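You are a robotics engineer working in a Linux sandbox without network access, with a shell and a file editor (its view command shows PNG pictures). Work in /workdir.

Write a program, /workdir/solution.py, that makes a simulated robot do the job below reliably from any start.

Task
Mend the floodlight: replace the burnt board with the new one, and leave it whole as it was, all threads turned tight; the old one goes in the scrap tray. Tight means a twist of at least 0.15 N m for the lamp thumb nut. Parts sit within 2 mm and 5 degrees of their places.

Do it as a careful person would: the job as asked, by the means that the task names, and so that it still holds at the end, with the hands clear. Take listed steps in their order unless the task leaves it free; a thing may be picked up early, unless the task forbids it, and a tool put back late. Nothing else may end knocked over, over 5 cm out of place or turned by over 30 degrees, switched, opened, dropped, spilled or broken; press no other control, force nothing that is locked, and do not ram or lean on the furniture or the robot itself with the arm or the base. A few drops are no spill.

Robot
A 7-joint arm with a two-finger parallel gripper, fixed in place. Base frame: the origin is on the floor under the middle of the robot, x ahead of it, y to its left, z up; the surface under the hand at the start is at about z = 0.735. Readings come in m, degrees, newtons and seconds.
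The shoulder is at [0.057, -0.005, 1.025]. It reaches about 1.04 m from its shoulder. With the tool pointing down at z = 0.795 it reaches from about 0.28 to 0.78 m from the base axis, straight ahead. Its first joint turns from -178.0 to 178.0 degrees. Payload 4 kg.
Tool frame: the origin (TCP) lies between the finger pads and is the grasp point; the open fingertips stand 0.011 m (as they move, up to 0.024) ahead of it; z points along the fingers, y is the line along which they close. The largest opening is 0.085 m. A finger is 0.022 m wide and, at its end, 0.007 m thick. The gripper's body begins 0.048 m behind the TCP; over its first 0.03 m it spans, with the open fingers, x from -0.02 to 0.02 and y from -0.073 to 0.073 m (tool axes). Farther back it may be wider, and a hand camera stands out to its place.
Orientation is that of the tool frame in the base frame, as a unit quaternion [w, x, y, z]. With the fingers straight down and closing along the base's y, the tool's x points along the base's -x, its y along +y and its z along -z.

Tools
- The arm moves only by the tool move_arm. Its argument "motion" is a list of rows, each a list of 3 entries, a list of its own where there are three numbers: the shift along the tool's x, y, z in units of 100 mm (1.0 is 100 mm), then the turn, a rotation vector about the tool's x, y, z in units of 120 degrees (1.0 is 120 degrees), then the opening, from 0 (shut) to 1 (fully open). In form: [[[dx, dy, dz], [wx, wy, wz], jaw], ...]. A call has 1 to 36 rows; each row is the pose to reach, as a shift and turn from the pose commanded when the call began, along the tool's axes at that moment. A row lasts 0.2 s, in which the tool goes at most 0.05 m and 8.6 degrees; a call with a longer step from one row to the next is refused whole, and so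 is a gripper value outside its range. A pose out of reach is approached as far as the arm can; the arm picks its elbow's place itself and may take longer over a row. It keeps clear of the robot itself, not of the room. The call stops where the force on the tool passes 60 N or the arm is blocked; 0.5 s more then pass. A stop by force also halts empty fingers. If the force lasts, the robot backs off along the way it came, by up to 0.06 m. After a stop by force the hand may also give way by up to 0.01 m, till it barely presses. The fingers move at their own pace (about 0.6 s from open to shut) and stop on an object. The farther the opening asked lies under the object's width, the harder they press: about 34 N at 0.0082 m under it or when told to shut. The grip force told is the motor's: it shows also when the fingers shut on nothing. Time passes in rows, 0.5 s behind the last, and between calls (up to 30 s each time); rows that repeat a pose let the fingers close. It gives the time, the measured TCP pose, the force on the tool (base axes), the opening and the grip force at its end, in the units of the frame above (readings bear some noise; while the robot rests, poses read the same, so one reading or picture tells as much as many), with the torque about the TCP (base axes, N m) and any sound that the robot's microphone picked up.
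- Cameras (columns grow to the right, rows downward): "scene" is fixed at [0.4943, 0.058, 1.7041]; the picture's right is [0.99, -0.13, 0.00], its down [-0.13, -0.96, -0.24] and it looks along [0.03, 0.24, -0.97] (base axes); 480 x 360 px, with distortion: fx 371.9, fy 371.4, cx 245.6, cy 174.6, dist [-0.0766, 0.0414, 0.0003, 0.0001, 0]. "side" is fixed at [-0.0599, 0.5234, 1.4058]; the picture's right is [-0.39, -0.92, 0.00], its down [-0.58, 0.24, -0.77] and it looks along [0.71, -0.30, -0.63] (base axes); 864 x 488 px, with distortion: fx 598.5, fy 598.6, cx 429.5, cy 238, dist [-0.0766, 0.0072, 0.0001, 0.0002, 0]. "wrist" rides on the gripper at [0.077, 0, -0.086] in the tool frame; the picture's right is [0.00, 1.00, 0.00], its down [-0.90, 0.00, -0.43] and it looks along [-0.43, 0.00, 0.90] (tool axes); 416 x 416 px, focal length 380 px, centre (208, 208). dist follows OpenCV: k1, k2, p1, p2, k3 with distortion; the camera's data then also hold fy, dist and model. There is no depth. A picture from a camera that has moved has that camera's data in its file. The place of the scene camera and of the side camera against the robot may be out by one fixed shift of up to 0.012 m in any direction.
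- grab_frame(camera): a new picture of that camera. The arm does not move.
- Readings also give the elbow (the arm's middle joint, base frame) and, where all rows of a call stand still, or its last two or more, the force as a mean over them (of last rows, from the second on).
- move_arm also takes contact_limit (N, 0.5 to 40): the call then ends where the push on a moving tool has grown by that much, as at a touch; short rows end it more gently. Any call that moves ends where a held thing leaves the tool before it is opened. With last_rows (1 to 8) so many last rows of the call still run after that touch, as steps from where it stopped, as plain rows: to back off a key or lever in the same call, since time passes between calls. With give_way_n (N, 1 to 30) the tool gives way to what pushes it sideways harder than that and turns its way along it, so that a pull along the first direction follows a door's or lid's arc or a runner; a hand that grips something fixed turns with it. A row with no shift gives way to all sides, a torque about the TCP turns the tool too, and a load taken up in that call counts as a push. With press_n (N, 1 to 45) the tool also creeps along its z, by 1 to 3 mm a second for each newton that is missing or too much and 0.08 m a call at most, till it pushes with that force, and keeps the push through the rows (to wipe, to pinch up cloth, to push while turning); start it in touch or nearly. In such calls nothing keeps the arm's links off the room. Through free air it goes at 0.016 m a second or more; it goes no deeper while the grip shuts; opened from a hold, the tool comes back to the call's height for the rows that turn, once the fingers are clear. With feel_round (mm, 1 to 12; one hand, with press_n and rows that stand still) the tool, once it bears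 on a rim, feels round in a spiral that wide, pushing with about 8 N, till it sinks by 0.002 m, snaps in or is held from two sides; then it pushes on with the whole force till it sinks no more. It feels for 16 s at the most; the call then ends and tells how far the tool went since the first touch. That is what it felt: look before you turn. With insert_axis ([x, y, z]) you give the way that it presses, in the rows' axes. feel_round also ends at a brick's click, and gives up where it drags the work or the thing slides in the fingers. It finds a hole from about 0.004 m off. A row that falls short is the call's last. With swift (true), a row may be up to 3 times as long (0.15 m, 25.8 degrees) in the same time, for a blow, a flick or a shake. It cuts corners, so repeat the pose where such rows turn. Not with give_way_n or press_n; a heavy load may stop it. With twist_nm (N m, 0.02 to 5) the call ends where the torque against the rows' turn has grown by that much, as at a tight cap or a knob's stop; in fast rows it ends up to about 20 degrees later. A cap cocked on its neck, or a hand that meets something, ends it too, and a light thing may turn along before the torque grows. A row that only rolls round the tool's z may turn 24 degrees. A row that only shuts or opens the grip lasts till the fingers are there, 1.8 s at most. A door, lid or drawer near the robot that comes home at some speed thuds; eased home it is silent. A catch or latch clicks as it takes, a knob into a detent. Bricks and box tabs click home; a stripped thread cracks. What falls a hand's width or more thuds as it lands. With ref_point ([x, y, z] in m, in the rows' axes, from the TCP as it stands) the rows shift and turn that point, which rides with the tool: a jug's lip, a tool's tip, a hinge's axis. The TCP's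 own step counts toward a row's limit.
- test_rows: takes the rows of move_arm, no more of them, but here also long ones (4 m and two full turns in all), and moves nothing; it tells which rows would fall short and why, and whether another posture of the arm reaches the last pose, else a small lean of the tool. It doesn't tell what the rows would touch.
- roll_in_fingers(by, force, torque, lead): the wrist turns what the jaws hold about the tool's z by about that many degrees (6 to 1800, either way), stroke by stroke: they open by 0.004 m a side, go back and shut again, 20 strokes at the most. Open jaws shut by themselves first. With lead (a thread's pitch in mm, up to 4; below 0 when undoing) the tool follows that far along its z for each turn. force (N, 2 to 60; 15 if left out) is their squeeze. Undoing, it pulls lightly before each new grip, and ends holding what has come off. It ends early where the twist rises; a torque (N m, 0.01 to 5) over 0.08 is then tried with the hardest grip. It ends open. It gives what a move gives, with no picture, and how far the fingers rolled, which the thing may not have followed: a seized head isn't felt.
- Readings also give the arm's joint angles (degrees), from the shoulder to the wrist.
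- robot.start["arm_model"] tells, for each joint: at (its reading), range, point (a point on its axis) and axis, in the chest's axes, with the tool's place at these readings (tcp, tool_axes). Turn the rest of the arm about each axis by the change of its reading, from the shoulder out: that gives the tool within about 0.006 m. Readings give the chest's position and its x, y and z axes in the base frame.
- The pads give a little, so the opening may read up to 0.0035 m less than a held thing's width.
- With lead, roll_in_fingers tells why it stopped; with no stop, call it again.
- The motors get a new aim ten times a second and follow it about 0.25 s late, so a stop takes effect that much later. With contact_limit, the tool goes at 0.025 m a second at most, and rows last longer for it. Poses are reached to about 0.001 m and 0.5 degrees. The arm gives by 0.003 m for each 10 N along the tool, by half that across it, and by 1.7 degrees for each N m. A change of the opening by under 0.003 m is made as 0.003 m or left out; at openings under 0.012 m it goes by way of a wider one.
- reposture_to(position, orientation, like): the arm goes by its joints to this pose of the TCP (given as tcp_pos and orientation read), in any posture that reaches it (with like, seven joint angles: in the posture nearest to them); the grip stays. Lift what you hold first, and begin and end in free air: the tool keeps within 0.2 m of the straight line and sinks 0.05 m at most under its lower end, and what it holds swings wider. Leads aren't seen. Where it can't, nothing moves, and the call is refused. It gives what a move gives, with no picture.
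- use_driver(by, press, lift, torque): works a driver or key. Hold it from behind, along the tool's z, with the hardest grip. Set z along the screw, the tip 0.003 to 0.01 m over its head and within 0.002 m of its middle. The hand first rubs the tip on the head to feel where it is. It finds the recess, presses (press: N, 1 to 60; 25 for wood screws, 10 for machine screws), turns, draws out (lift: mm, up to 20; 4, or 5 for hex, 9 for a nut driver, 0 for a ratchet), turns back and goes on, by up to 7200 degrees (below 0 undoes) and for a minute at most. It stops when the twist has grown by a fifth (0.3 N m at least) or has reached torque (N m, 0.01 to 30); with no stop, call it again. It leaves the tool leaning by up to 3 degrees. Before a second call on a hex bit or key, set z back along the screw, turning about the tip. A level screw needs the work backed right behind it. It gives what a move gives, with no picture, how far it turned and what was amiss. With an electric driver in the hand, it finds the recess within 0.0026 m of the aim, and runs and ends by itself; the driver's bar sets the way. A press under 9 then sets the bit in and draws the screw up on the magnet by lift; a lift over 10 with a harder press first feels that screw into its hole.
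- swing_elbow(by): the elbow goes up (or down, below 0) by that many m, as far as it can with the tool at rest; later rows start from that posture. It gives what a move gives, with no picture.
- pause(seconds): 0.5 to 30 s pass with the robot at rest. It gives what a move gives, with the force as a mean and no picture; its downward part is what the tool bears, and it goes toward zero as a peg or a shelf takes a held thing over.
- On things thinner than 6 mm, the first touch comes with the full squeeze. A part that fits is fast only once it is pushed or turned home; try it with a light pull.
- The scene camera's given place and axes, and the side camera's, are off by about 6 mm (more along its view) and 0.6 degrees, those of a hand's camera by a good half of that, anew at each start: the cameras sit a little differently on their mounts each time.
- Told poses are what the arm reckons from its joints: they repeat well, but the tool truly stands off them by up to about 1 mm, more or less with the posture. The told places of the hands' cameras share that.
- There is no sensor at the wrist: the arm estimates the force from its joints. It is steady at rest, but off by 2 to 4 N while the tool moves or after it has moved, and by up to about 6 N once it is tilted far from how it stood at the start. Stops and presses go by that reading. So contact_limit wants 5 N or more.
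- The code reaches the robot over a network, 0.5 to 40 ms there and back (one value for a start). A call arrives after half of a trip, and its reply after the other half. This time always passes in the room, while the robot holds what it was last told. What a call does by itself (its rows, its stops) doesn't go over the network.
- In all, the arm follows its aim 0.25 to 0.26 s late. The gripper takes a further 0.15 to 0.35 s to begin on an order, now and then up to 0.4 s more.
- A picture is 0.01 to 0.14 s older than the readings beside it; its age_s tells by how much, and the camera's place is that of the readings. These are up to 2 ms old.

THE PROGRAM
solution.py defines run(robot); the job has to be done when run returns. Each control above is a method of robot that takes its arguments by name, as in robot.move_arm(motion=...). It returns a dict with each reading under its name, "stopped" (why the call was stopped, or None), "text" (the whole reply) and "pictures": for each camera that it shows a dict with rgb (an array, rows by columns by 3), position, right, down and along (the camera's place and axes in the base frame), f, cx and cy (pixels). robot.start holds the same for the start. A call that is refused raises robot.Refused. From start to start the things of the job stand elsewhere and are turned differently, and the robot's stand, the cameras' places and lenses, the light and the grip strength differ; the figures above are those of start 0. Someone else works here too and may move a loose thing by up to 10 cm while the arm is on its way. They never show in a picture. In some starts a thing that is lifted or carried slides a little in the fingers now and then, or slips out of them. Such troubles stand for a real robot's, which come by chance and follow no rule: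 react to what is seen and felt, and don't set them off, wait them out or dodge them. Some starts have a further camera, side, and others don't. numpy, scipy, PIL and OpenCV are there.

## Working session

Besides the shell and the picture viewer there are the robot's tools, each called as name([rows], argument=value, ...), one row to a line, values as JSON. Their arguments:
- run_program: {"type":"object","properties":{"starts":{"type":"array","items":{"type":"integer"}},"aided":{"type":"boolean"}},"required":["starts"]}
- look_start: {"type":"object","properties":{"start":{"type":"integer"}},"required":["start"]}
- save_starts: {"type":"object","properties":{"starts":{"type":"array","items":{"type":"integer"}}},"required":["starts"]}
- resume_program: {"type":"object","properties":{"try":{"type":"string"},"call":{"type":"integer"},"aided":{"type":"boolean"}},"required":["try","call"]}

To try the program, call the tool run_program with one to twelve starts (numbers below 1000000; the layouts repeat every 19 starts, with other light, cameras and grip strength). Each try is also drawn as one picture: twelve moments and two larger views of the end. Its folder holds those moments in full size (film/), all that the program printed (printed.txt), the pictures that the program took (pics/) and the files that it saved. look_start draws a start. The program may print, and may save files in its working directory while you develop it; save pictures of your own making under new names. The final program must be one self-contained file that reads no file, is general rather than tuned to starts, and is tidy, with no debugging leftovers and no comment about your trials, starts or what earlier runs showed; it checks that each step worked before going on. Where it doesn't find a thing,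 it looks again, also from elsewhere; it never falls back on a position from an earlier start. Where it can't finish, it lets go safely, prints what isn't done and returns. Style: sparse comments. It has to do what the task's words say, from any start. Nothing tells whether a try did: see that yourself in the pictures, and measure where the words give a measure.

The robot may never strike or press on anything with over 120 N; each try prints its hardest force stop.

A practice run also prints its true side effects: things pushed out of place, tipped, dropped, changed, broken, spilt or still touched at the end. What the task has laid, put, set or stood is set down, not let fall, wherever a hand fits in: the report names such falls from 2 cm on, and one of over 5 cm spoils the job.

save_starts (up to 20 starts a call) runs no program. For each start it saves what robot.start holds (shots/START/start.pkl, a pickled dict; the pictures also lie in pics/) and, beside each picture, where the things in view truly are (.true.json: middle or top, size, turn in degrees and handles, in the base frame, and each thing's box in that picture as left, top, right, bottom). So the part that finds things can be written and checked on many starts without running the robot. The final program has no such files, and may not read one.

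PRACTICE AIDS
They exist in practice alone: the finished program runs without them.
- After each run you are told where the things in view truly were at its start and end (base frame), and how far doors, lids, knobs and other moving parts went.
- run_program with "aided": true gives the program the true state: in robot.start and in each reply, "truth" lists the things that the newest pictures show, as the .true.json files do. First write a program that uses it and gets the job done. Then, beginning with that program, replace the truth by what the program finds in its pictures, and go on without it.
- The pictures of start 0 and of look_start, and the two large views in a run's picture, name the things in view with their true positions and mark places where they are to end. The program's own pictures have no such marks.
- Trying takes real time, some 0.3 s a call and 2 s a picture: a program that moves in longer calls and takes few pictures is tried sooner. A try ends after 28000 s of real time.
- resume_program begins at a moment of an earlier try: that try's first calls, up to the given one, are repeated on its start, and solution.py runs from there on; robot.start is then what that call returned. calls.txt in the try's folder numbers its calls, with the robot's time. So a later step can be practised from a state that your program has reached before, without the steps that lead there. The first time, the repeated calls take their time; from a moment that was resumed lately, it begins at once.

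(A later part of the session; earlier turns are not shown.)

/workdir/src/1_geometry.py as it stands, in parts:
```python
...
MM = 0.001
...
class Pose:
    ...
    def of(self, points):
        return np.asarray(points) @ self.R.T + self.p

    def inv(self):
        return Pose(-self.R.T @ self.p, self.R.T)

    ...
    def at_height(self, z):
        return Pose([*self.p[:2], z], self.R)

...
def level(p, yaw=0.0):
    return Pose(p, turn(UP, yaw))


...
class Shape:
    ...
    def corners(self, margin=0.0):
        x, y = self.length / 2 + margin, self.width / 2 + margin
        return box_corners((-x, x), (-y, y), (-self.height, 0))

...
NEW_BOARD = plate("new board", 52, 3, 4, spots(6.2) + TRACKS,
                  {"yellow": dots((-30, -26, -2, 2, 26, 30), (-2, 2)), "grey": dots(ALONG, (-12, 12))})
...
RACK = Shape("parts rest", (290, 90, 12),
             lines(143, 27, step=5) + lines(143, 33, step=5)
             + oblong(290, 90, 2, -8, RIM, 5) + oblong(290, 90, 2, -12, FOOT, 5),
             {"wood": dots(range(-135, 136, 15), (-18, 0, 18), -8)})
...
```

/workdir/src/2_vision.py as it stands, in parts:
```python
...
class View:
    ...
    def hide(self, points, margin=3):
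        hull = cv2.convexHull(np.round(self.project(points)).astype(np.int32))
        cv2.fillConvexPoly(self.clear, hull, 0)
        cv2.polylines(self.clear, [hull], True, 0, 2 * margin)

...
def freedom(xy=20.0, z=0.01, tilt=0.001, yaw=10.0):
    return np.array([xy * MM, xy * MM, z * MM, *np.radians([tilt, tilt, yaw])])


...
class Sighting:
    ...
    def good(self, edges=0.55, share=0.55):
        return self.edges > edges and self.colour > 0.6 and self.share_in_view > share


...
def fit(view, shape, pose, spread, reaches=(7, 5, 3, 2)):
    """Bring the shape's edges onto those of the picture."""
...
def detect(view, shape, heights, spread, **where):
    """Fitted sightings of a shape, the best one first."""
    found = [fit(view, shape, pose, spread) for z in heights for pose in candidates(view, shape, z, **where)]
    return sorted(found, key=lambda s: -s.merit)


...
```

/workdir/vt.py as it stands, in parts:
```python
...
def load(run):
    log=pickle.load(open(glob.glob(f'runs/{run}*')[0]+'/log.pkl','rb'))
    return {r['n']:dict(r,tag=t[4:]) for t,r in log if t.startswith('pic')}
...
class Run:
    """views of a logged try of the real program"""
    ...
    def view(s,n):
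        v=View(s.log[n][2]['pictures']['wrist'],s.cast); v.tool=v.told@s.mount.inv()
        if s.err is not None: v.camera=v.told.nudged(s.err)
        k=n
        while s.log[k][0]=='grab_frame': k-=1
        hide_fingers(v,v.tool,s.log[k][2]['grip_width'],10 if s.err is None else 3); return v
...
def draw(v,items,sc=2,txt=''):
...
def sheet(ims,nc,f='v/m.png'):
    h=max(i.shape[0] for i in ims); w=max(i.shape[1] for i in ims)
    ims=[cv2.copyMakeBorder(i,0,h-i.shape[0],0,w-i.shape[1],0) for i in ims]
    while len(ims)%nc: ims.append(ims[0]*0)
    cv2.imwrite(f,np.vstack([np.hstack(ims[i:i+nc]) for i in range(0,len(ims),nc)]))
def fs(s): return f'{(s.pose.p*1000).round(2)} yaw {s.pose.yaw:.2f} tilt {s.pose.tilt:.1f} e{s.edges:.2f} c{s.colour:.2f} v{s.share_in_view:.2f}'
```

```bash
cd /workdir && cat src/4_job.py
```

```text
# ---------------------------------------------------------------- the bench

TRAVEL = 135 * MM
OVERVIEW = 250 * MM
LOOSE = freedom(z=10, tilt=6)


@dataclass(eq=False)
class Part:
    shape: Shape
    seat: Pose          # its place on the lamp
    pose: Pose          # where it was last known to be
    tips: float         # how far over its underside the fingertips end
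    hold: Pose = None   # its pose in the tool frame while it is held
    spot: Pose = None   # where it is to be parked


class Bench:
    """Finds the things on the table and remembers where they are."""

    def __init__(self, robot):
        self.robot = robot
        self.arm = Arm(robot)
        self.eye = Eye(robot, self.arm)
        self.table = TABLE_ABOUT
        self.lamp = self.rack = self.tray = self.bare = None
        self.parts = []

    def travel(self, goal, jaw=None):
        """Up, across above everything on the bench, and down."""
        arm, safe = self.arm, self.table + TRAVEL
        if gap_xy(arm.aim, goal) > 6 * MM or abs(wrap(goal.yaw - arm.aim.yaw)) > 6:
            if arm.aim.p[2] < safe - 5 * MM:
                arm.go(arm.aim.at_height(safe))
            if goal.p[2] < safe - 5 * MM:
                arm.go(goal.at_height(safe), jaw)
        arm.go(goal, jaw)

    def look_at(self, p, height, yaw):
        self.travel(self.eye.viewpoint(p, self.table + height, yaw), None if self.arm.load else WIDE_OPEN)
        return self.eye.look()

    def looks_around(self, guess):
        """Views of the guessed place from several sides, then of the rest of the bench."""
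        places = [guess.p] + [self.lamp.of([x, y, -FRAME_TOP]) for x, y in ((0, 0), (0.2, 0), (-0.2, 0), (0, 0.12))]
        for p in places:
            for side in (70, -20, -110):
                yield self.look_at(p, OVERVIEW, self.arm.azimuth(Pose(p)) + side)

    def find_lamp(self):
        arm, top = self.arm, self.table + FRAME_TOP
        home = arm.aim
        guesses = [s for picture in self.robot.start["pictures"].values()
                   for s in detect(View(picture), LAMP, [top], freedom(z=5))]
        for side in (130, 75, 20, -35, -90, -145, None):
            guesses = sorted((s for s in guesses if s.edges > 0.6 and s.share_in_view > 0.4), key=lambda s: -s.edges)
            for guess in guesses[:3]:
                pose = arm.handy(guess.pose.at_height(top))
                arm.go(self.eye.viewpoint(pose.p, max(home.p[2], self.table + 0.32), pose.yaw))
                view = self.eye.look()
                for seen in detect(view, LAMP, [top], freedom(z=5), near=pose.p, radius=0.12)[:1]:
                    if seen.good(0.68):
                        self.lamp = arm.handy(seen.pose.at_height(top))
                        self.eye.cast = view.cast
                        return
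            if side is not None:
                arm.go(downward(home.p, arm.azimuth(home) + side))
                fixed = View(self.robot.grab_frame(camera="scene")["pictures"]["scene"])
                guesses = [s for view in (self.eye.look(), fixed) for s in detect(view, LAMP, [top], freedom(z=5))]
        raise Trouble("the floodlight can't be found")

    def measure_lamp(self):
        """Views from three sides tell the lamp's place and the camera's error; a touch tells the height."""
        arm, views = self.arm, []
        for height, forward, sides in ((OVERVIEW, 40 * MM, (0, -90, -180)), (TRAVEL, 0, (-180, -90, 0))):
            for side in sides:
                over = self.lamp.of([0, 0 if side == -90 else forward, height - FRAME_TOP])
                arm.go(arm.pulled_in(downward(over, self.lamp.yaw + side)))
                views.append(self.eye.look())
        _, lamp, _ = calibrate(views, self.lamp)
        opening = 40 * MM
        touch = downward(lamp.p + UP * fingertip(opening), lamp.yaw)
        arm.go(touch.moved(UP * 22 * MM), opening)
        if not arm.feel_to(touch.p[2] - 10 * MM, gentle=18 * MM):
            raise Trouble("the floodlight's frame isn't where it was seen")
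        top = arm.tool.p[2] - fingertip(arm.opening)
        self.table = top - FRAME_TOP
        arm.go(touch.at_height(self.table + TRAVEL))
        self.eye.error, lamp, residual = calibrate(views, lamp.at_height(top))
        if residual > 1.2:
            raise Trouble("the views of the floodlight don't agree")
        self.lamp = level(lamp.at_height(top).p, lamp.yaw)
        return views[:3]

    def find_furniture(self, shape, views, guess):
        """The tray's or the rest's pose, or None."""
        top = self.table + shape.height
        for view in chain(views, self.looks_around(guess)):
            for seen in detect(view, shape, [top], freedom())[:1]:
                if seen.good(0.45, 0.45):
                    return self.arm.handy(seen.pose)
        return None

    def ground(self, pose):
        """What lies under a place: the height that carries a plate, and the height of the floor."""
        for thing, shape, rest, floor in ((self.tray, TRAY, TRAY_FLOOR, TRAY_FLOOR),
                                          (self.rack, RACK, RACK_TOP, RACK_FLOOR)):
            if thing and shape.covers(thing, pose.p):
                return self.table + rest, self.table + floor
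        return self.table, self.table

    def is_seated(self, part):
        return norm(part.pose.p - part.seat.p) < 2.5 * MM and part.pose.tilt < 3

    def sight(self, part, view, radius=0.13):
        """Bring the part's pose up to date from this view; False if it doesn't show."""
        shape = part.shape
        heights = [self.table + shape.height + z for z in (0, RACK_TOP)]
        if not shape.round:
            heights += [part.seat.p[2], self.table + STUD_TOP + shape.height]
        found = [fit(view, shape, part.pose, LOOSE)]
        if not (found[0].good(0.72) and norm(found[0].pose.p - part.pose.p) < 3 * MM):
            found += detect(view, shape, heights, LOOSE, near=part.pose.p, radius=radius, count=3)
        twins = [other.pose for other in self.parts if other is not part and other.shape is shape]
        found = [s for s in found if s.good() and all(gap_xy(s.pose, twin) > 12 * MM for twin in twins)]
        if not found:
            return False
        pose = max(found, key=lambda s: s.merit).pose
        rest, floor = self.ground(pose)
        for z in (part.seat.p[2] if gap_xy(pose, part.seat) < 5 * MM else 0.0,
                  rest + shape.height, floor + shape.height):
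            if pose.tilt < (12 if shape.round else 4) and abs(pose.p[2] - z) < 3.5 * MM:
                along_ray = pose.p + (pose.p - view.camera.p) * (z - pose.p[2]) / (pose.p[2] - view.camera.p[2])
                pose = fit(view, shape, level(along_ray, pose.yaw), freedom(), (4, 3, 2)).pose
                break
        part.pose = self.arm.handy(pose)
        return True

    def locate(self, part):
        """Look for the part where it last was, and then all round."""
        near = self.look_at(part.pose.p, TRAVEL, self.arm.handy(part.pose).yaw)
        if not (self.sight(part, near, 0.2) or any(self.sight(part, view, 1.0) for view in self.looks_around(part.pose))):
            raise Trouble(f"the {part.shape.name} can't be found")

    def map_table(self, views):
        """Mark the bare table round the lamp, on a grid in the lamp's axes."""
        self.grid = np.stack(np.meshgrid(*[np.arange(-0.32, 0.32, 2 * MM)] * 2, [-FRAME_TOP]), -1)[:, :, 0]
        beside_lamp = (np.abs(self.grid[..., :2]) < [0.11, 0.09]).all(-1)
        self.bare = np.zeros(self.grid.shape[:2], np.uint8)
        for view in views:
            uv = view.project(self.lamp.of(self.grid))
            image = sample(view.soft, uv)
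            slope = np.hypot(*[cv2.Sobel(np.log(cv2.GaussianBlur(image.mean(2), (0, 0), 1) + 5), cv2.CV_32F, *d) / 8
                               for d in ((1, 0), (0, 1))])
            plain = view.shows(uv) & view.is_colour(image, "grey") & (slope < 0.022)
            plain = cv2.erode(plain.astype(np.uint8), np.ones((3, 3), np.uint8))
            _, regions = cv2.connectedComponents(plain, connectivity=4)
            counts = np.bincount(regions[beside_lamp])
            self.bare |= np.isin(regions, 1 + np.flatnonzero(counts[1:] > 150))
        self.bare = cv2.dilate(self.bare, np.ones((3, 3), np.uint8))

    def take_table_spot(self, shape):
        """A bare place near the lamp, on the robot's side if it can be, with room for the hand."""
        x, y = self.grid[..., 0], self.grid[..., 1]
        world = self.lamp.of(self.grid)
        distance = norm((world - self.arm.shoulder)[..., :2], axis=-1)
        for margin in (28 * MM, 16 * MM):
            half = np.array([shape.length / 2 + margin / 2, shape.width / 2 + margin])
            cells = 2 * (half / (2 * MM)).astype(int) + 1
            free = cv2.erode(self.bare, np.ones(cells[::-1], np.uint8), borderValue=0) > 0
            free &= (np.abs(y) > 80 * MM + shape.width / 2) | (np.abs(x) > 0.19)
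            free &= (distance > 0.26) & (distance < 0.68)
            if free.any():
                best = np.unravel_index(np.where(free, np.hypot(x, y) + 0.6 * distance, 9).argmin(), free.shape)
                self.bare[(np.abs(self.grid - self.grid[best])[..., :2] < half).all(-1)] = 0
                return level(world[best] + UP * shape.height, self.lamp.yaw)
        raise Trouble(f"there is no free place for the {shape.name}")

    def rack_spots(self, board):
        """Places on the parts rest that leave room for the fingers beside the new board."""
        if self.rack is None:
            return []
        spots = [self.rack @ level((x, 0, 0), 90) for x in np.array([-117, -44, 29]) * MM]
        if self.rack.inv().of(board.p)[0] < 0:
            spots = [self.rack @ level((-x, 0, 0), 90) for x in np.array([-117, -44, 29]) * MM]
        return [self.arm.handy(s) for s in spots
                if gap_xy(s, board) > 70 * MM and self.arm.reaches(downward(s.p + UP * 60 * MM, 0))]


# ---------------------------------------------------------------- the job

STROKE = 288
NUT_OPENING = 34 * MM
NUT_LIGHT_GRIP = 21.5 * MM
TIGHT = 0.3
NUDGES = np.array([(0, 0), (0, 0), (1.2, 0), (-1.2, 0), (0, 1.2), (0, -1.2), (2.2, 0), (-2.2, 0)]) * MM


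class Repair(Bench):
    def survey(self):
        self.find_lamp()
        views = self.measure_lamp()
        self.map_table(views)
        seat, plates = self.lamp.at_height(self.table + SINK_TOP), []
        for shape, tips in ((BURNT_BOARD, -3), (SPACER, 1.8), (REFLECTOR, 4), (PANE, 1.8), (FRAME, 1.5)):
            seat = seat.moved(UP * shape.height)
            plates.append(Part(shape, seat, seat, tips * MM))
        self.burnt, *self.covers = plates
        seats = [self.lamp.nudged([x, 0, NUT.height, 0, 0, 0]) for x in (STUD_OFFSET, -STUD_OFFSET)]
        self.nuts = [Part(NUT, seat, seat, 2 * MM) for seat in seats]
        self.board = Part(NEW_BOARD, self.burnt.seat, self.lamp, self.burnt.tips)
        self.parts = plates + self.nuts + [self.board]

        self.tray = self.find_furniture(TRAY, views, self.lamp)
        if self.tray is None:
            raise Trouble("the scrap tray can't be found")
        if not any(self.sight(self.board, view, 1.0) for view in chain(views[::-1], self.looks_around(self.lamp))):
            raise Trouble("the new board can't be found")
        between = (2 * self.board.pose.p + self.lamp.at_height(self.table).p) / 3
        view = self.look_at(between, OVERVIEW, self.board.pose.yaw)
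        self.sight(self.board, view)
        view.hide(self.board.pose.of(NEW_BOARD.corners()))
        self.rack = self.find_furniture(RACK, [view], self.board.pose)

        spacer, reflector, pane, frame = self.covers
        spots = self.rack_spots(self.board.pose)
        for part in [reflector, pane, spacer, frame] + self.nuts:
            part.spot = spots.pop(0).moved(UP * part.shape.height) if spots else self.take_table_spot(part.shape)

    # ---- picking up and setting down

    def grasp(self, part):
        """The tool pose for gripping a part across its middle."""
        shape, pose = part.shape, part.seat if self.is_seated(part) else part.pose
        tip = fingertip(shape.width)
        tool = pose @ Pose([0, 0, part.tips - shape.height + tip], FINGERS_DOWN)
        tool = self.arm.leaned(tool.moved(UP * 45 * MM), tip).moved(-UP * 45 * MM)
        return self.clear_of_floor(tool, shape, self.ground(pose)[1])

    def clear_of_floor(self, tool, shape, floor):
        half = shape.width / 2 + 4 * MM
        lowest = tool.of(box_corners((-11 * MM, 11 * MM), (-half, half), [fingertip(shape.width)]))[:, 2].min()
        return tool.moved(UP * max(0.0, floor + 0.3 * MM - lowest))

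    def pick_up(self, part):
        arm, shape = self.arm, part.shape
        opening = NUT_OPENING if shape.round else shape.width + 8 * MM
        for _ in range(8):
            grasp, expected = self.grasp(part), part.pose
            hover = max(part.pose.p[2] + 15 * MM, self.table + 38 * MM) + fingertip(opening)
            self.travel(grasp.at_height(hover), opening)
            if not self.sight(part, self.eye.look()):
                self.locate(part)
                continue
            if norm(part.pose.p - expected.p) > 5 * MM:
                continue
            grasp, expected = self.grasp(part), part.pose
            arm.go(grasp.at_height(hover))
            if arm.feel_to(grasp.p[2], 8, 4 * MM) < 1.5 * MM:
                seen = fit(self.eye.look(), shape, part.pose, freedom(z=1, tilt=1))
                if seen.good(0.45, 0.4) and gap_xy(seen.pose, expected) < 3 * MM:
                    arm.grip(0)
                    if arm.holds(shape):
                        return self.lift(part, seen.pose)
                    arm.grip(opening)
            arm.go(arm.aim.at_height(hover))
        raise Trouble(f"the {shape.name} can't be gripped")

    def lift(self, part, pose):
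        arm = self.arm
        arm.load = part.shape
        hold = arm.tool.inv() @ pose
        part.hold = hold.moved([0, -hold.p[1], 0])
        if gap_xy(pose, part.seat) < 5 * MM:
            if arm.feel_to(self.table + TRAVEL, 18, 0) > 10 * MM:
                arm.feel_to(arm.aim.p[2] - 60 * MM, 6, 0)
                self.release(part)
                raise Slipped(f"the {part.shape.name} jams on the studs")
        else:
            arm.go(arm.aim.at_height(self.table + TRAVEL))

    def check_hold(self, part):
        """Measure how the part sits in the fingers; returns the view, with the part masked."""
        view, shape = self.eye.look(), part.shape
        start = view.tool @ part.hold
        if shape.round:
            seen = fit(view, shape, start, freedom(xy=5, z=0.3), (12, 7, 4, 2))
        else:
            spread = np.array([8 * MM, 2 * MM, 3 * MM, *np.radians([3, 8, 3])])
            seen = fit(view, shape, start, spread, (10, 6, 4, 2))
            if not seen.good(0.72):
                tries = [start.nudged([x * MM, 0, z * MM, 0, np.radians(a), 0])
                         for x in (-10, -5, 0, 5, 10) for z in (0, -3) for a in (-21, -14, -7, 0, 7, 14, 21)]
                seen = max([seen] + [fit(view, shape, t, spread, (10, 6, 4, 2)) for t in tries], key=lambda s: s.merit)
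        if seen.good(0.45, 0.4):
            part.hold = view.tool.inv() @ seen.pose
        view.hide((view.tool @ part.hold).of(shape.corners(1 * MM)))
        return view

    def release(self, part):
        arm = self.arm
        arm.load = None
        part.pose = arm.tool @ part.hold
        arm.grip(NUT_OPENING if part.shape.round else part.shape.width + 8 * MM)
        arm.go(arm.aim.at_height(self.table + TRAVEL))

    def set_down(self, part, spot):
        """Lower the held part onto a spot and let go; False if something is in the way."""
        arm, safe = self.arm, self.table + TRAVEL
        goal = self.clear_of_floor(spot @ part.hold.inv(), part.shape, self.ground(spot)[1])
        self.travel(arm.leaned(goal.moved(UP * 35 * MM)))
        if arm.feel_to(goal.p[2] - 5 * MM, 6, 10 * MM) > 11 * MM:
            arm.go(arm.aim.at_height(safe))
            return False
        self.release(part)
        part.pose = spot
        return True

    def park(self, part):
        for _ in range(4):
            self.travel((part.spot @ part.hold.inv()).at_height(self.table + TRAVEL))
            self.check_hold(part)
            if self.set_down(part, part.spot):
                return
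            part.spot = self.take_table_spot(part.shape)
        raise Trouble(f"the {part.shape.name} can't be set down")

    def carry(self, part, deliver, arrived, take=None):
        """Take a part and deliver it, again and again till it is seen to have arrived."""
        for _ in range(6):
            try:
                (take or self.pick_up)(part)
                deliver(part)
            except Slipped as slip:
                print(slip)
                part.pose = level(self.arm.tool.at_height(self.table + part.shape.height).p, self.arm.tool.yaw)
                self.arm.go(self.arm.aim.at_height(max(self.arm.aim.p[2], self.table + TRAVEL)))
            take = None
            if not self.sight(part, self.eye.look()):
                self.locate(part)
            if arrived(part):
                return
        raise Trouble(f"the {part.shape.name} doesn't get to its place")

    def is_parked(self, part):
        x, y, _ = np.abs(self.lamp.inv().of(part.pose.p))
        return part.pose.tilt < 4 and (y > 70 * MM + part.shape.width / 2 or x > 0.14)

    # ---- the old board

    def is_in_tray(self, part):
        inside = all(TRAY.covers(self.tray, corner) for corner in part.pose.of(part.shape.corners()))
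        return inside and part.pose.p[2] < self.table + TRAY_FLOOR + part.shape.height + 4 * MM

    def scrap(self, part):
        for _ in range(4):
            spot = self.tray.at_height(self.table + TRAY_FLOOR + part.shape.height)
            self.travel((spot @ part.hold.inv()).at_height(self.table + TRAVEL))
            seen = fit(self.check_hold(part), TRAY, self.tray, freedom(xy=5, yaw=3))
            if seen.good(0.45, 0.15) and self.set_down(part, spot):
                return
            views = (self.masked(view, part) for view in self.looks_around(self.tray))
            self.tray = self.find_furniture(TRAY, views, self.tray) or self.tray
        raise Trouble("the burnt board can't be laid in the scrap tray")

    def masked(self, view, part):
        view.hide((view.tool @ part.hold).of(part.shape.corners(1 * MM)))
        return view

    # ---- plates onto the studs

    def seat_as_seen(self, part, view):
        """The part's seat, corrected by where this view shows the lamp's foot."""
        seen = fit(view, LAMP_FOOT, self.lamp, freedom(xy=0.7, yaw=0.01), (4, 3, 2))
        if seen.edges > 0.7 and gap_xy(seen.pose, self.lamp) < 2 * MM:
            return part.seat.moved((seen.pose.p - self.lamp.p) * [1, 1, 0])
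        return part.seat

    def stack(self, part):
        arm, safe = self.arm, self.table + TRAVEL
        on_tips = self.table + STUD_TOP + part.shape.height - part.seat.p[2]
        for nudge in NUDGES:
            self.travel((part.seat @ part.hold.inv()).at_height(safe))
            view = self.check_hold(part)
            home = self.seat_as_seen(part, view).nudged([*nudge, 0, 0, 0, 0]) @ part.hold.inv()
            arm.go(home.moved(UP * (on_tips + 5 * MM)))
            if not arm.feel_to(home.p[2] + on_tips - 7 * MM, 6, 10 * MM):
                self.check_hold(part)
                if (arm.tool @ part.hold).tilt < 3.5:
                    home = part.seat @ part.hold.inv()
                    if arm.feel_to(home.p[2] - 3 * MM, 7, 7 * MM) < 7 * MM:
                        return self.release(part)
            arm.feel_to(safe, 18, 0)
        raise Trouble(f"the {part.shape.name} doesn't go over the studs")

    # ---- nuts

    def nut_grasp(self, nut, rise, side):
        z = nut.seat.p[2] - NUT.height + rise + nut.tips + fingertip(NUT.width)
        return downward(nut.seat.at_height(z).p, self.arm.azimuth(nut.seat) + side)

    def nut_rise(self, nut, guess):
        """How far over its seat a nut on the stud is seen to be."""
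        view = self.eye.look()
        seen = max((fit(view, NUT, nut.seat.moved(UP * (guess + dz * MM)), freedom(xy=0.15, z=5))
                    for dz in (0, -3, 3)), key=lambda s: s.merit)
        if not seen.good(0.4, 0.4):
            raise Slipped("the thumb nut isn't on its stud")
        return seen.pose.p[2] - nut.seat.p[2]

    def stroke(self, degrees, jaw, bias, pull=0.0):
        """Grip, turn under a light push or pull, and then tug; returns how far the hand rose."""
        arm = self.arm
        before, start = arm.tool.p[2], arm.aim.moved(UP * bias)
        rows = [(arm.aim, jaw), (start, jaw)] + arm.rolling(start, degrees, jaw)
        if pull:
            rows += [(rows[-1][0].at_height(before + pull), jaw)] * 2
        if not arm.run(rows) or not arm.holds(NUT):
            raise Trouble("the thumb nut can't be turned")
        return arm.tool.p[2] - before

    def swing_back(self, nut, rise, degrees, side):
        """Let go of the nut and turn the open hand back."""
        arm = self.arm
        relaxed = arm.aim.at_height(arm.tool.p[2])
        start = self.nut_grasp(nut, rise, side) @ level((0, 0, 0), -degrees)
        arm.run([(relaxed, arm.jaw), (relaxed, NUT_OPENING), (start, NUT_OPENING)]
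                + arm.rolling(start, degrees, NUT_OPENING))

    def over_stud(self, nut, side, jaw=None):
        """Above the stud, with the elbow placed for long strokes."""
        arm = self.arm
        self.travel(self.nut_grasp(nut, 0, 0).at_height(self.table + TRAVEL), jaw)
        arm.raise_elbow()
        arm.run(arm.rolling(arm.aim, -side, arm.jaw))

    def unscrew(self, nut):
        arm, side = self.arm, -STROKE / 2
        self.over_stud(nut, side, NUT_OPENING)
        rise = max(0.0, self.nut_rise(nut, 0.0))
        if arm.feel_to(self.nut_grasp(nut, rise, side).p[2], 8, 4 * MM) > 2 * MM:
            raise Trouble("the fingers don't get round the thumb nut")
        for _ in range(16):
            hold = arm.tool.inv() @ level(nut.seat.p + UP * rise, arm.tool.yaw)
            gain = self.stroke(-STROKE, 0, 2.5 * MM, 6 * MM)
            if gain > 3.8 * MM:
                arm.load, nut.hold = NUT, Pose([0, 0, hold.p[2]], FINGERS_DOWN)
                return arm.go(arm.aim.at_height(self.table + TRAVEL))
            rise += np.clip(gain, 0, PITCH * STROKE / 360)
            self.swing_back(nut, rise, STROKE, side)
        raise Trouble("the thumb nut doesn't come off")

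    def start_thread(self, nut):
        """Set the held nut on the stud and turn it till it can't be pulled off."""
        arm, side = self.arm, STROKE / 2
        landing = nut.seat.p[2] + 6 * MM
        self.over_stud(nut, side)
        for nudge in NUDGES:
            view = self.check_hold(nut)
            target = level(self.seat_as_seen(nut, view).at_height(landing).p, arm.azimuth(nut.seat) + side)
            home = target.nudged([*nudge, 0, 0, 0, 0]) @ Pose(nut.hold.p, FINGERS_DOWN).inv()
            arm.go(home.moved(UP * 7 * MM))
            arm.feel_to(home.p[2] - 4 * MM, 6, 9 * MM)
            landed = arm.tool.p[2] - home.p[2]
            gain = self.stroke(STROKE, 0, -1.8 * MM, 4 * MM)
            if gain < 1 * MM:
                arm.load = None
                return 6 * MM + landed + gain
            arm.go(arm.aim.at_height(self.table + TRAVEL))
            arm.run(arm.rolling(arm.aim, -STROKE, 0))
        raise Trouble("the thumb nut doesn't catch its thread")

    def screw_on(self, nut):
        arm, side = self.arm, STROKE / 2
        rise = self.start_thread(nut)
        for count in range(14):
            self.swing_back(nut, rise, -STROKE, side)
            before, rise = rise, self.nut_rise(nut, rise)
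            self.stroke(STROKE, NUT_LIGHT_GRIP, -0.5 * MM)
            if rise < 0.5 * MM or count and before - rise < -0.5 * MM:
                break
            rise -= PITCH * STROKE / 360
        rise = max(0.0, rise)
        self.swing_back(nut, rise, -STROKE / 2, 0)
        for torque in [TIGHT] * 2 + [0.75 * TIGHT] * 4:
            if arm.tighten(400, torque):
                break
        else:
            raise Trouble("the thumb nut doesn't get tight")
        nut.pose = nut.seat.moved(UP * self.nut_rise(nut, 0.0))
        arm.go(self.nut_grasp(nut, 0, 0).at_height(self.table + TRAVEL), NUT_OPENING)

    # ---- all in order

    def steps(self):
        yield "find the things", self.survey
        for nut in self.nuts:
            yield "take off a thumb nut", lambda: self.carry(nut, self.park, self.is_parked, self.unscrew)
        for part in self.covers[::-1]:
            yield f"take off the {part.shape.name}", lambda: self.carry(part, self.park, self.is_parked)
        yield "lay the burnt board in the scrap tray", lambda: self.carry(self.burnt, self.scrap, self.is_in_tray)
        for part in [self.board] + self.covers:
            yield f"put on the {part.shape.name}", lambda: self.carry(part, self.stack, self.is_seated)
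        for nut in self.nuts:
            yield "screw a thumb nut tight", lambda: self.carry(nut, self.screw_on, self.is_seated)

    def withdraw(self):
        """Set down what is still held and take the hand away."""
        arm = self.arm
        for part in self.parts:
            if arm.load is part.shape and part.hold:
                self.set_down(part, part.spot or self.take_table_spot(part.shape))
        if arm.load:
            arm.feel_to(self.table, 6, 0)
            arm.load = None
        arm.grip(min(WIDE_OPEN, arm.opening + 10 * MM))
        arm.go(arm.aim.at_height(max(arm.aim.p[2], self.table + TRAVEL)))
        arm.go(arm.pulled_in(arm.aim.at_height(self.table + OVERVIEW)))


def run(robot):
    job = Repair(robot)
    try:
        for name, step in job.steps():
            step()
            print("done:", name)
        print("The floodlight is mended.")
    except (Trouble, robot.Refused) as trouble:
        print(f"Not done, from this step on: {name} ({trouble}).")
    try:
        job.withdraw()
    except (Trouble, robot.Refused) as trouble:
        print(f"The hand may not be clear: {trouble}.")
```

```bash
cd /workdir && cat build.py dev/wrap.py dev/only_survey.py vt.py t11.py
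```

```text
"""build.py final | dev [extra.py] [RUN CALL]"""
import sys,glob
src=''.join(open(f).read() for f in sorted(glob.glob('/workdir/src/*.py')))
a=sys.argv[1:]
if a[0]=='dev':
    extra=[x for x in a[1:] if x.endswith('.py')]; rest=[x for x in a[1:] if not x.endswith('.py')]
    for e in extra: src+='\n'+open(e).read()
    src+='\nREPLAY=%r\n'%((f'/workdir/runs/{rest[0]}*/log.pkl',int(rest[1])) if rest else None,)+open('/workdir/dev/wrap.py').read()
open('/workdir/solution.py','w').write(src)

# ======== development logging (not part of the final program)
import pickle as _pickle, time as _time, traceback as _tb, sys as _sys, glob as _glob
np.set_printoptions(suppress=True, linewidth=200)
def _ps(p): return f'{(p.p*1000).round(1)} y{p.yaw:.1f} t{p.tilt:.1f}'
def _fs(s): return f'{_ps(s.pose)} e{s.edges:.2f} c{s.colour:.2f} v{s.share_in_view:.2f}'
def _where():
    names=[f.name for f in _tb.extract_stack() if f.name not in ('<module>','_run_code','_run_module_as_main','main','run','call','<lambda>','_where','wrapped','<genexpr>','<listcomp>','_run','carry','steps','look')]
    return '>'.join(names[-3:])
class _Log:
    def __init__(s, robot, replay=None, upto=0):
        s.robot=robot; s.Refused=robot.Refused; s.replay=replay; s.upto=upto; s.n=0; s.views=[]
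        s.start=replay[0][2] if replay else robot.start
        s.log=[('start',{},s.start,'')]
    def __getattr__(s,name):
        def call(**kw):
            s.n+=1; w=_where()
            if s.replay and s.n<=s.upto:
                if s.replay[s.n][0]!=name: raise RuntimeError(f'replay diverges at {s.n}: {name} vs {s.replay[s.n][0]} {w}')
                r=s.replay[s.n][2]
            else:
                try: r=getattr(s.robot,name)(**kw)
                except s.Refused as e:
                    print(s.n,'REFUSED',name,e,kw); s.n-=1; raise
            s.log.append((name,kw,r,w))
            if name=='grab_frame': print(s.n,'PIC',w)
            else:
                ex={k:v for k,v in r.items() if k not in ('stopped','text','time','tcp_pos','orientation','contact_force','wrist_torque','grip_width','finger_force','joint angles','elbow',"joints allow a turn about the tool's z of",'chest position','chest axes','truth','pictures','mean force') and not k.startswith('stopped in')}
                print(s.n,w,f"t{r.get('time')}",(np.array(r['tcp_pos'])*1000).round(1),'F',r['contact_force'],f"w{r['grip_width']*1000:.1f}/{r['finger_force']:.0f}",'j',*[int(j) for j in r['joint angles']],('| '+r['stopped'].replace("the force on the tool changed by as much as was asked; the commanded pose now lies on the row's line, as far along as the tool got",'CONTACT')) if r['stopped'] else '',ex or '')
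            if name=='grab_frame' and r.get('truth') is not None:
                s.truth=r['truth']
            return r
        return call
_depth=[0]
def _trace(name,show):
    f=globals()[name]
    def wrapped(*a,**k):
        _depth[0]+=1; t=_time.process_time()
        try: out=f(*a,**k)
        finally: _depth[0]-=1
        if not _depth[0]: show(a,out,_time.process_time()-t)
        return out
    globals()[name]=wrapped
FITS=[]
_last=[None,0]
def _showfit(a,o,t):
    FITS.append((LOG.n,a[0],a[1],o))
    key=(LOG.n,a[1].name); _last[1]=_last[1]+1 if _last[0]==key else 0; _last[0]=key
    if _last[1]<4: print('      fit',a[1].name,_fs(o))
def _showdet(a,o,t):
    if o: FITS.append((LOG.n,a[0],a[1],o[0]))
    print(f'      detect {a[1].name} {t:.1f}s',' | '.join(_fs(s) for s in o[:2]))
_trace('fit',_showfit); _trace('detect',_showdet)
_trace('calibrate',lambda a,o,t:print('      calibrate',(o[0][:3]*1000).round(2),np.degrees(o[0][3:]).round(2),_ps(o[1]),f'res {o[2]:.2f}'))
_ch=Repair.check_hold
def _check_hold(self,part,*a,**k):
    v=_ch(self,part,*a,**k); h=part.hold
    print('      HOLD',(h.p*1000).round(2),Rotation.from_matrix(h.R@FINGERS_DOWN).as_rotvec(degrees=True).round(1)); return v
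Repair.check_hold=_check_hold
_run=run
def run(robot):
    global LOG
    replay=_pickle.load(open(_glob.glob(REPLAY[0])[0],'rb')) if REPLAY else None
    LOG=_Log(robot,replay,REPLAY[1] if REPLAY else 0)
    try: _run(LOG)
    except Exception: _tb.print_exc(file=_sys.stdout)
    finally:
        if not globals().get('OFFLINE'): _pickle.dump(LOG.log,open('log.pkl','wb'))
def _steps(self):
    def s():
        self.find_lamp(); views=self.measure_lamp()
        for x,y in ((0.2,0.0),(0.2,-0.06),(-0.19,0)):
            self.look_at(self.lamp.of([x,y,-FRAME_TOP]),OVERVIEW,self.lamp.yaw)
    yield 'survey',s
Repair.steps=_steps
import pickle,glob,sys,time
exec(''.join(open(f).read() for f in sorted(glob.glob('/workdir/src/*.py'))))
np.set_printoptions(suppress=True,linewidth=160)
def quatR(q): return Rotation.from_quat([q[1],q[2],q[3],q[0]]).as_matrix()
def load(run):
    log=pickle.load(open(glob.glob(f'runs/{run}*')[0]+'/log.pkl','rb'))
    return {r['n']:dict(r,tag=t[4:]) for t,r in log if t.startswith('pic')}
MOUNT=Pose([0.07717,0.00002,-0.08532],Rotation.from_euler('xyz',[-25.46,-0.02,89.91],degrees=True).as_matrix())
def mk(r,corr=np.zeros(6),margin=3,cast=np.array([0.972,1.012,1.016])):
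    v=View(r['pictures']['wrist'],cast); v.camera=v.told.nudged(corr); v.tool=v.told@MOUNT.inv()
    hide_fingers(v,v.tool,r['state']['grip_width'],margin); return v
class Run:
    """views of a logged try of the real program"""
    def __init__(s,name):
        s.log=pickle.load(open(glob.glob(f'runs/{name}*')[0]+'/log.pkl','rb')); st=s.log[0][2]
        s.mount=Pose(st['tcp_pos'],quatR(st['orientation'])).inv()@View(st['pictures']['wrist']).told
        s.pics=[n for n,l in enumerate(s.log) if l[0]=='grab_frame' and 'wrist' in l[2]['pictures']]
        s.cast=View(s.log[s.pics[0]][2]['pictures']['wrist']).cast; s.err=None
    def view(s,n):
        v=View(s.log[n][2]['pictures']['wrist'],s.cast); v.tool=v.told@s.mount.inv()
        if s.err is not None: v.camera=v.told.nudged(s.err)
        k=n
        while s.log[k][0]=='grab_frame': k-=1
        hide_fingers(v,v.tool,s.log[k][2]['grip_width'],10 if s.err is None else 3); return v
    def calibrate(s,z=0.815):
        s.err=None
        s.cal=[n for n in s.pics if 'measure_lamp' in s.log[n][3]]
        g=detect(s.view(s.cal[0]),LAMP,[z],freedom(z=5))[0].pose.at_height(z)
        if abs(wrap(g.yaw-135))>90: g=g@level((0,0,0),180)
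        s.err,s.lamp,s.res=calibrate([s.view(n) for n in s.cal],g); return s
def draw(v,items,sc=2,txt=''):
    im=cv2.resize(np.clip(v.image*(0.6+0.4*v.clear[...,None])+(1-v.clear[...,None])*np.array([0,0,60]),0,255).astype('u1')[:,:,::-1],None,fx=sc,fy=sc,interpolation=cv2.INTER_CUBIC)
    for sh,pose in items:
        e=measure_edges(v,sh,pose,3)
        if not len(e.points): continue
        for q,o,w in zip(v.project(pose.of(e.points)),e.offsets,e.weights):
            cv2.circle(im,tuple(np.round((q+.5)*sc-.5).astype(int).tolist()),1 if sc>1 else 0,(0,255,0) if abs(o)<1.1 and w>.5 else (0,0,255),-1)
    cv2.putText(im,txt,(3,14),0,0.5,(0,255,255),1)
    return im
def sheet(ims,nc,f='v/m.png'):
    h=max(i.shape[0] for i in ims); w=max(i.shape[1] for i in ims)
    ims=[cv2.copyMakeBorder(i,0,h-i.shape[0],0,w-i.shape[1],0) for i in ims]
    while len(ims)%nc: ims.append(ims[0]*0)
    cv2.imwrite(f,np.vstack([np.hstack(ims[i:i+nc]) for i in range(0,len(ims),nc)]))
def fs(s): return f'{(s.pose.p*1000).round(2)} yaw {s.pose.yaw:.2f} tilt {s.pose.tilt:.1f} e{s.edges:.2f} c{s.colour:.2f} v{s.share_in_view:.2f}'
from vt import *
C=pickle.load(open('cal007.pkl','rb')); ims=[]
class Fake: pass
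for s in C:
    R=Run(f'007_start{s}'); R.err=C[s][0]; R.lamp=level(C[s][1],C[s][2])
    rb=Fake(); rb.start=R.log[0][2]; J=Repair(rb); J.lamp=R.lamp
    views=[R.view(n) for n in (2,3,4)]
    t=time.time(); J.map_table(views); bare=J.bare.copy(); print('map',time.time()-t)
    for n in (2,3,4,8):
        v=R.view(n)
        for sh,z in ((TRAY,.759),(RACK,.747),(NEW_BOARD,.75)):
            t=time.time(); ss=detect(v,sh,[z],freedom() if sh is not NEW_BOARD else LOOSE)
            if ss and ss[0].edges>0.4: print(s,n,sh.name,f'{time.time()-t:.1f}s',fs(ss[0]),'|',f'{ss[1].edges:.2f} {ss[1].colour:.2f}' if len(ss)>1 else '')
    im=sum(sample(v.image,v.project(J.lamp.of(J.grid)))*v.shows(v.project(J.lamp.of(J.grid)))[...,None] for v in views)/np.maximum(1,sum(v.shows(v.project(J.lamp.of(J.grid)))*1 for v in views))[...,None]
    im=im[:,:,::-1].copy(); im[...,1]+=bare*40; im=np.clip(im,0,255).astype('u1').copy()
    for sh in (FRAME,NUT,NUT,SPACER):
        try: p=J.take_table_spot(sh)
        except Trouble as e: print(e); continue
        c=J.lamp.inv().of(p.of(sh.corners()))[:,:2]; q=((c+.32)/.002).astype(np.int32); cv2.polylines(im,[cv2.convexHull(q)],True,(0,0,255))
    ims.append(cv2.resize(im[:,::-1],None,fx=2,fy=2))
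sheet(ims,2)
```

```bash
cd /workdir && ls shots | head -30 && ls runs && python3 - <<'E'
import json,glob,numpy as np
for s in range(19):
    f=glob.glob(f'shots/{s}/**/*scene*.true.json',recursive=True) or glob.glob(f'shots/{s}/*.true.json') or glob.glob(f'pics/*{s}*scene*.true.json')
    if not f: print(s,'none'); continue
    d=json.load(open(f[0]))
    if s==0: print(f[0], json.dumps(d)[:2500])
E
```

```text
0
1
10
11
12
13
14
15
16
17
18
2
3
4
5
6
7
8
9
002_start1
003_start1
004_start1
005_start1
006_start1
007_start0
007_start17
007_start3
007_start9
shots/0/pics/000_scene.true.json {"time_s": 0.0, "things": [{"name": "new board", "centre": [0.463, 0.49, 0.749], "size": [0.116, 0.052, 0.003], "yaw": -43.0, "tilt": 0, "foot_top_z": [0.747, 0.75], "box": [197, 92, 240, 128]}, {"name": "spacer plate", "centre": [0.541, 0.258, 0.78], "size": [0.116, 0.048, 0.007], "yaw": -45.0, "tilt": 0, "foot_top_z": [0.776, 0.783]}, {"name": "reflector block", "centre": [0.541, 0.258, 0.792], "size": [0.116, 0.054, 0.018], "yaw": -45.0, "tilt": 0, "foot_top_z": [0.783, 0.801], "box": [235, 166, 283, 204]}, {"name": "cover pane", "centre": [0.541, 0.258, 0.804], "size": [0.116, 0.05, 0.006], "yaw": -45.0, "tilt": 0, "foot_top_z": [0.801, 0.807], "box": [242, 167, 276, 195]}, {"name": "front frame", "centre": [0.541, 0.258, 0.811], "size": [0.116, 0.056, 0.008], "yaw": -45.0, "tilt": 0, "foot_top_z": [0.807, 0.815], "box": [233, 159, 285, 204]}, {"name": "lamp thumb nut", "centre": [0.506, 0.293, 0.822], "size": [0.025, 0.025, 0.014], "yaw": -45.0, "tilt": 0, "foot_top_z": [0.815, 0.829], "box": [238, 162, 248, 173]}, {"name": "lamp thumb nut", "centre": [0.576, 0.223, 0.822], "size": [0.025, 0.025, 0.014], "yaw": -45.0, "tilt": 0, "foot_top_z": [0.815, 0.829], "box": [270, 186, 281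, 197]}, {"name": "burnt board", "centre": [0.541, 0.258, 0.775], "size": [0.116, 0.052, 0.003], "yaw": -45.0, "tilt": 0, "foot_top_z": [0.773, 0.776], "box": [238, 174, 282, 205]}, {"name": "scrap tray", "top": [0.722, 0.148, 0.739], "size": [0.092, 0.162], "yaw": -47.0}]}
```

```bash
cd /workdir && cat > t12.py <<'E'
from vt import *
C=pickle.load(open('cal007.pkl','rb')); ims=[]
for s in C:
    R=Run(f'007_start{s}'); R.err=C[s][0]; R.lamp=level(C[s][1],C[s][2])
    for n in (8,9):
        v=R.view(n)
        b=detect(v,NEW_BOARD,[.75],freedom())
        if not b or not b[0].good(): print(s,n,'no board'); continue
        b=b[0].pose
        v.hide(b.of(NEW_BOARD.corners(1*MM)))
        t=time.time()
        ss=[fit(v,RACK,(b@level((0,y,0),90)).at_height(.747),freedom(),(9,7,5,3,2)) for y in (-.105,.105)]
        ss.sort(key=lambda s:-s.merit)
        print(s,n,f'{time.time()-t:.2f}',fs(ss[0]),'|',fs(ss[1]),(ss[0].pose.inv()@b).p*1000,(ss[0].pose.inv()@b).yaw)
        ims.append(draw(v,[(RACK,ss[0].pose)],1,f'{s} {n}'))
sheet(ims,4)
E
python3 t12.py
```

```text
0 8 0.02 [391.42 414.29 747.  ] yaw -132.86 tilt 0.0 e0.95 c1.00 v0.81 | [535.23 570.11 747.  ] yaw -132.58 tilt 0.0 e0.48 c0.00 v0.23 [-105.13142439    0.49892451    3.00011366] -90.02728499224449
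0 9 0.02 [391.99 413.69 747.  ] yaw -132.89 tilt 0.0 e0.96 c1.00 v0.72 | [537.05 567.94 747.  ] yaw -133.45 tilt 0.0 e0.40 c0.00 v0.41 [-105.09831002    0.43649472    3.00011092] -89.9551954327389
3 8 0.02 [367.76 414.04 747.  ] yaw -143.71 tilt 0.0 e0.99 c1.00 v0.69 | [539.14 538.42 747.  ] yaw -144.22 tilt 0.0 e0.32 c0.00 v0.41 [-105.29552136    0.5626244     2.99997847] -89.99437286392573
3 9 0.03 [366.85 415.28 747.  ] yaw -143.69 tilt 0.0 e1.00 c1.00 v0.53 | [537.24 540.97 747.  ] yaw -143.50 tilt 0.0 e0.25 c0.00 v0.56 [-105.06777574    0.62126764    2.99997801] -89.99479571071636
9 8 0.03 [400.33 378.9  747.  ] yaw -147.09 tilt 0.0 e0.99 c1.00 v0.81 | [578.51 494.24 747.  ] yaw -147.07 tilt 0.0 e0.49 c0.00 v0.26 [-105.15476196    0.63382801    3.00007467] -90.00415430355959
9 9 0.02 [400.34 379.05 747.  ] yaw -147.12 tilt 0.0 e0.99 c1.00 v0.67 | [578.32 493.38 747.  ] yaw -147.37 tilt 0.0 e0.29 c0.04 v0.42 [-105.32726966    0.70450419    3.00002216] -89.94419584742104
17 8 0.02 [404.91 556.76 747.  ] yaw -125.49 tilt 0.0 e0.98 c1.00 v0.81 | [528.58 729.27 747.  ] yaw -125.72 tilt 0.0 e0.39 c0.00 v0.27 [-105.36522668    0.59624253    3.00008574] -89.98033799583538
17 9 0.02 [405.22 556.52 747.  ] yaw -125.47 tilt 0.0 e0.97 c1.00 v0.81 | [528.23 728.9  747.  ] yaw -125.51 tilt 0.0 e0.36 c0.00 v0.27 [-105.19905168    0.57486416    3.00000066] -90.01830046733016
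```

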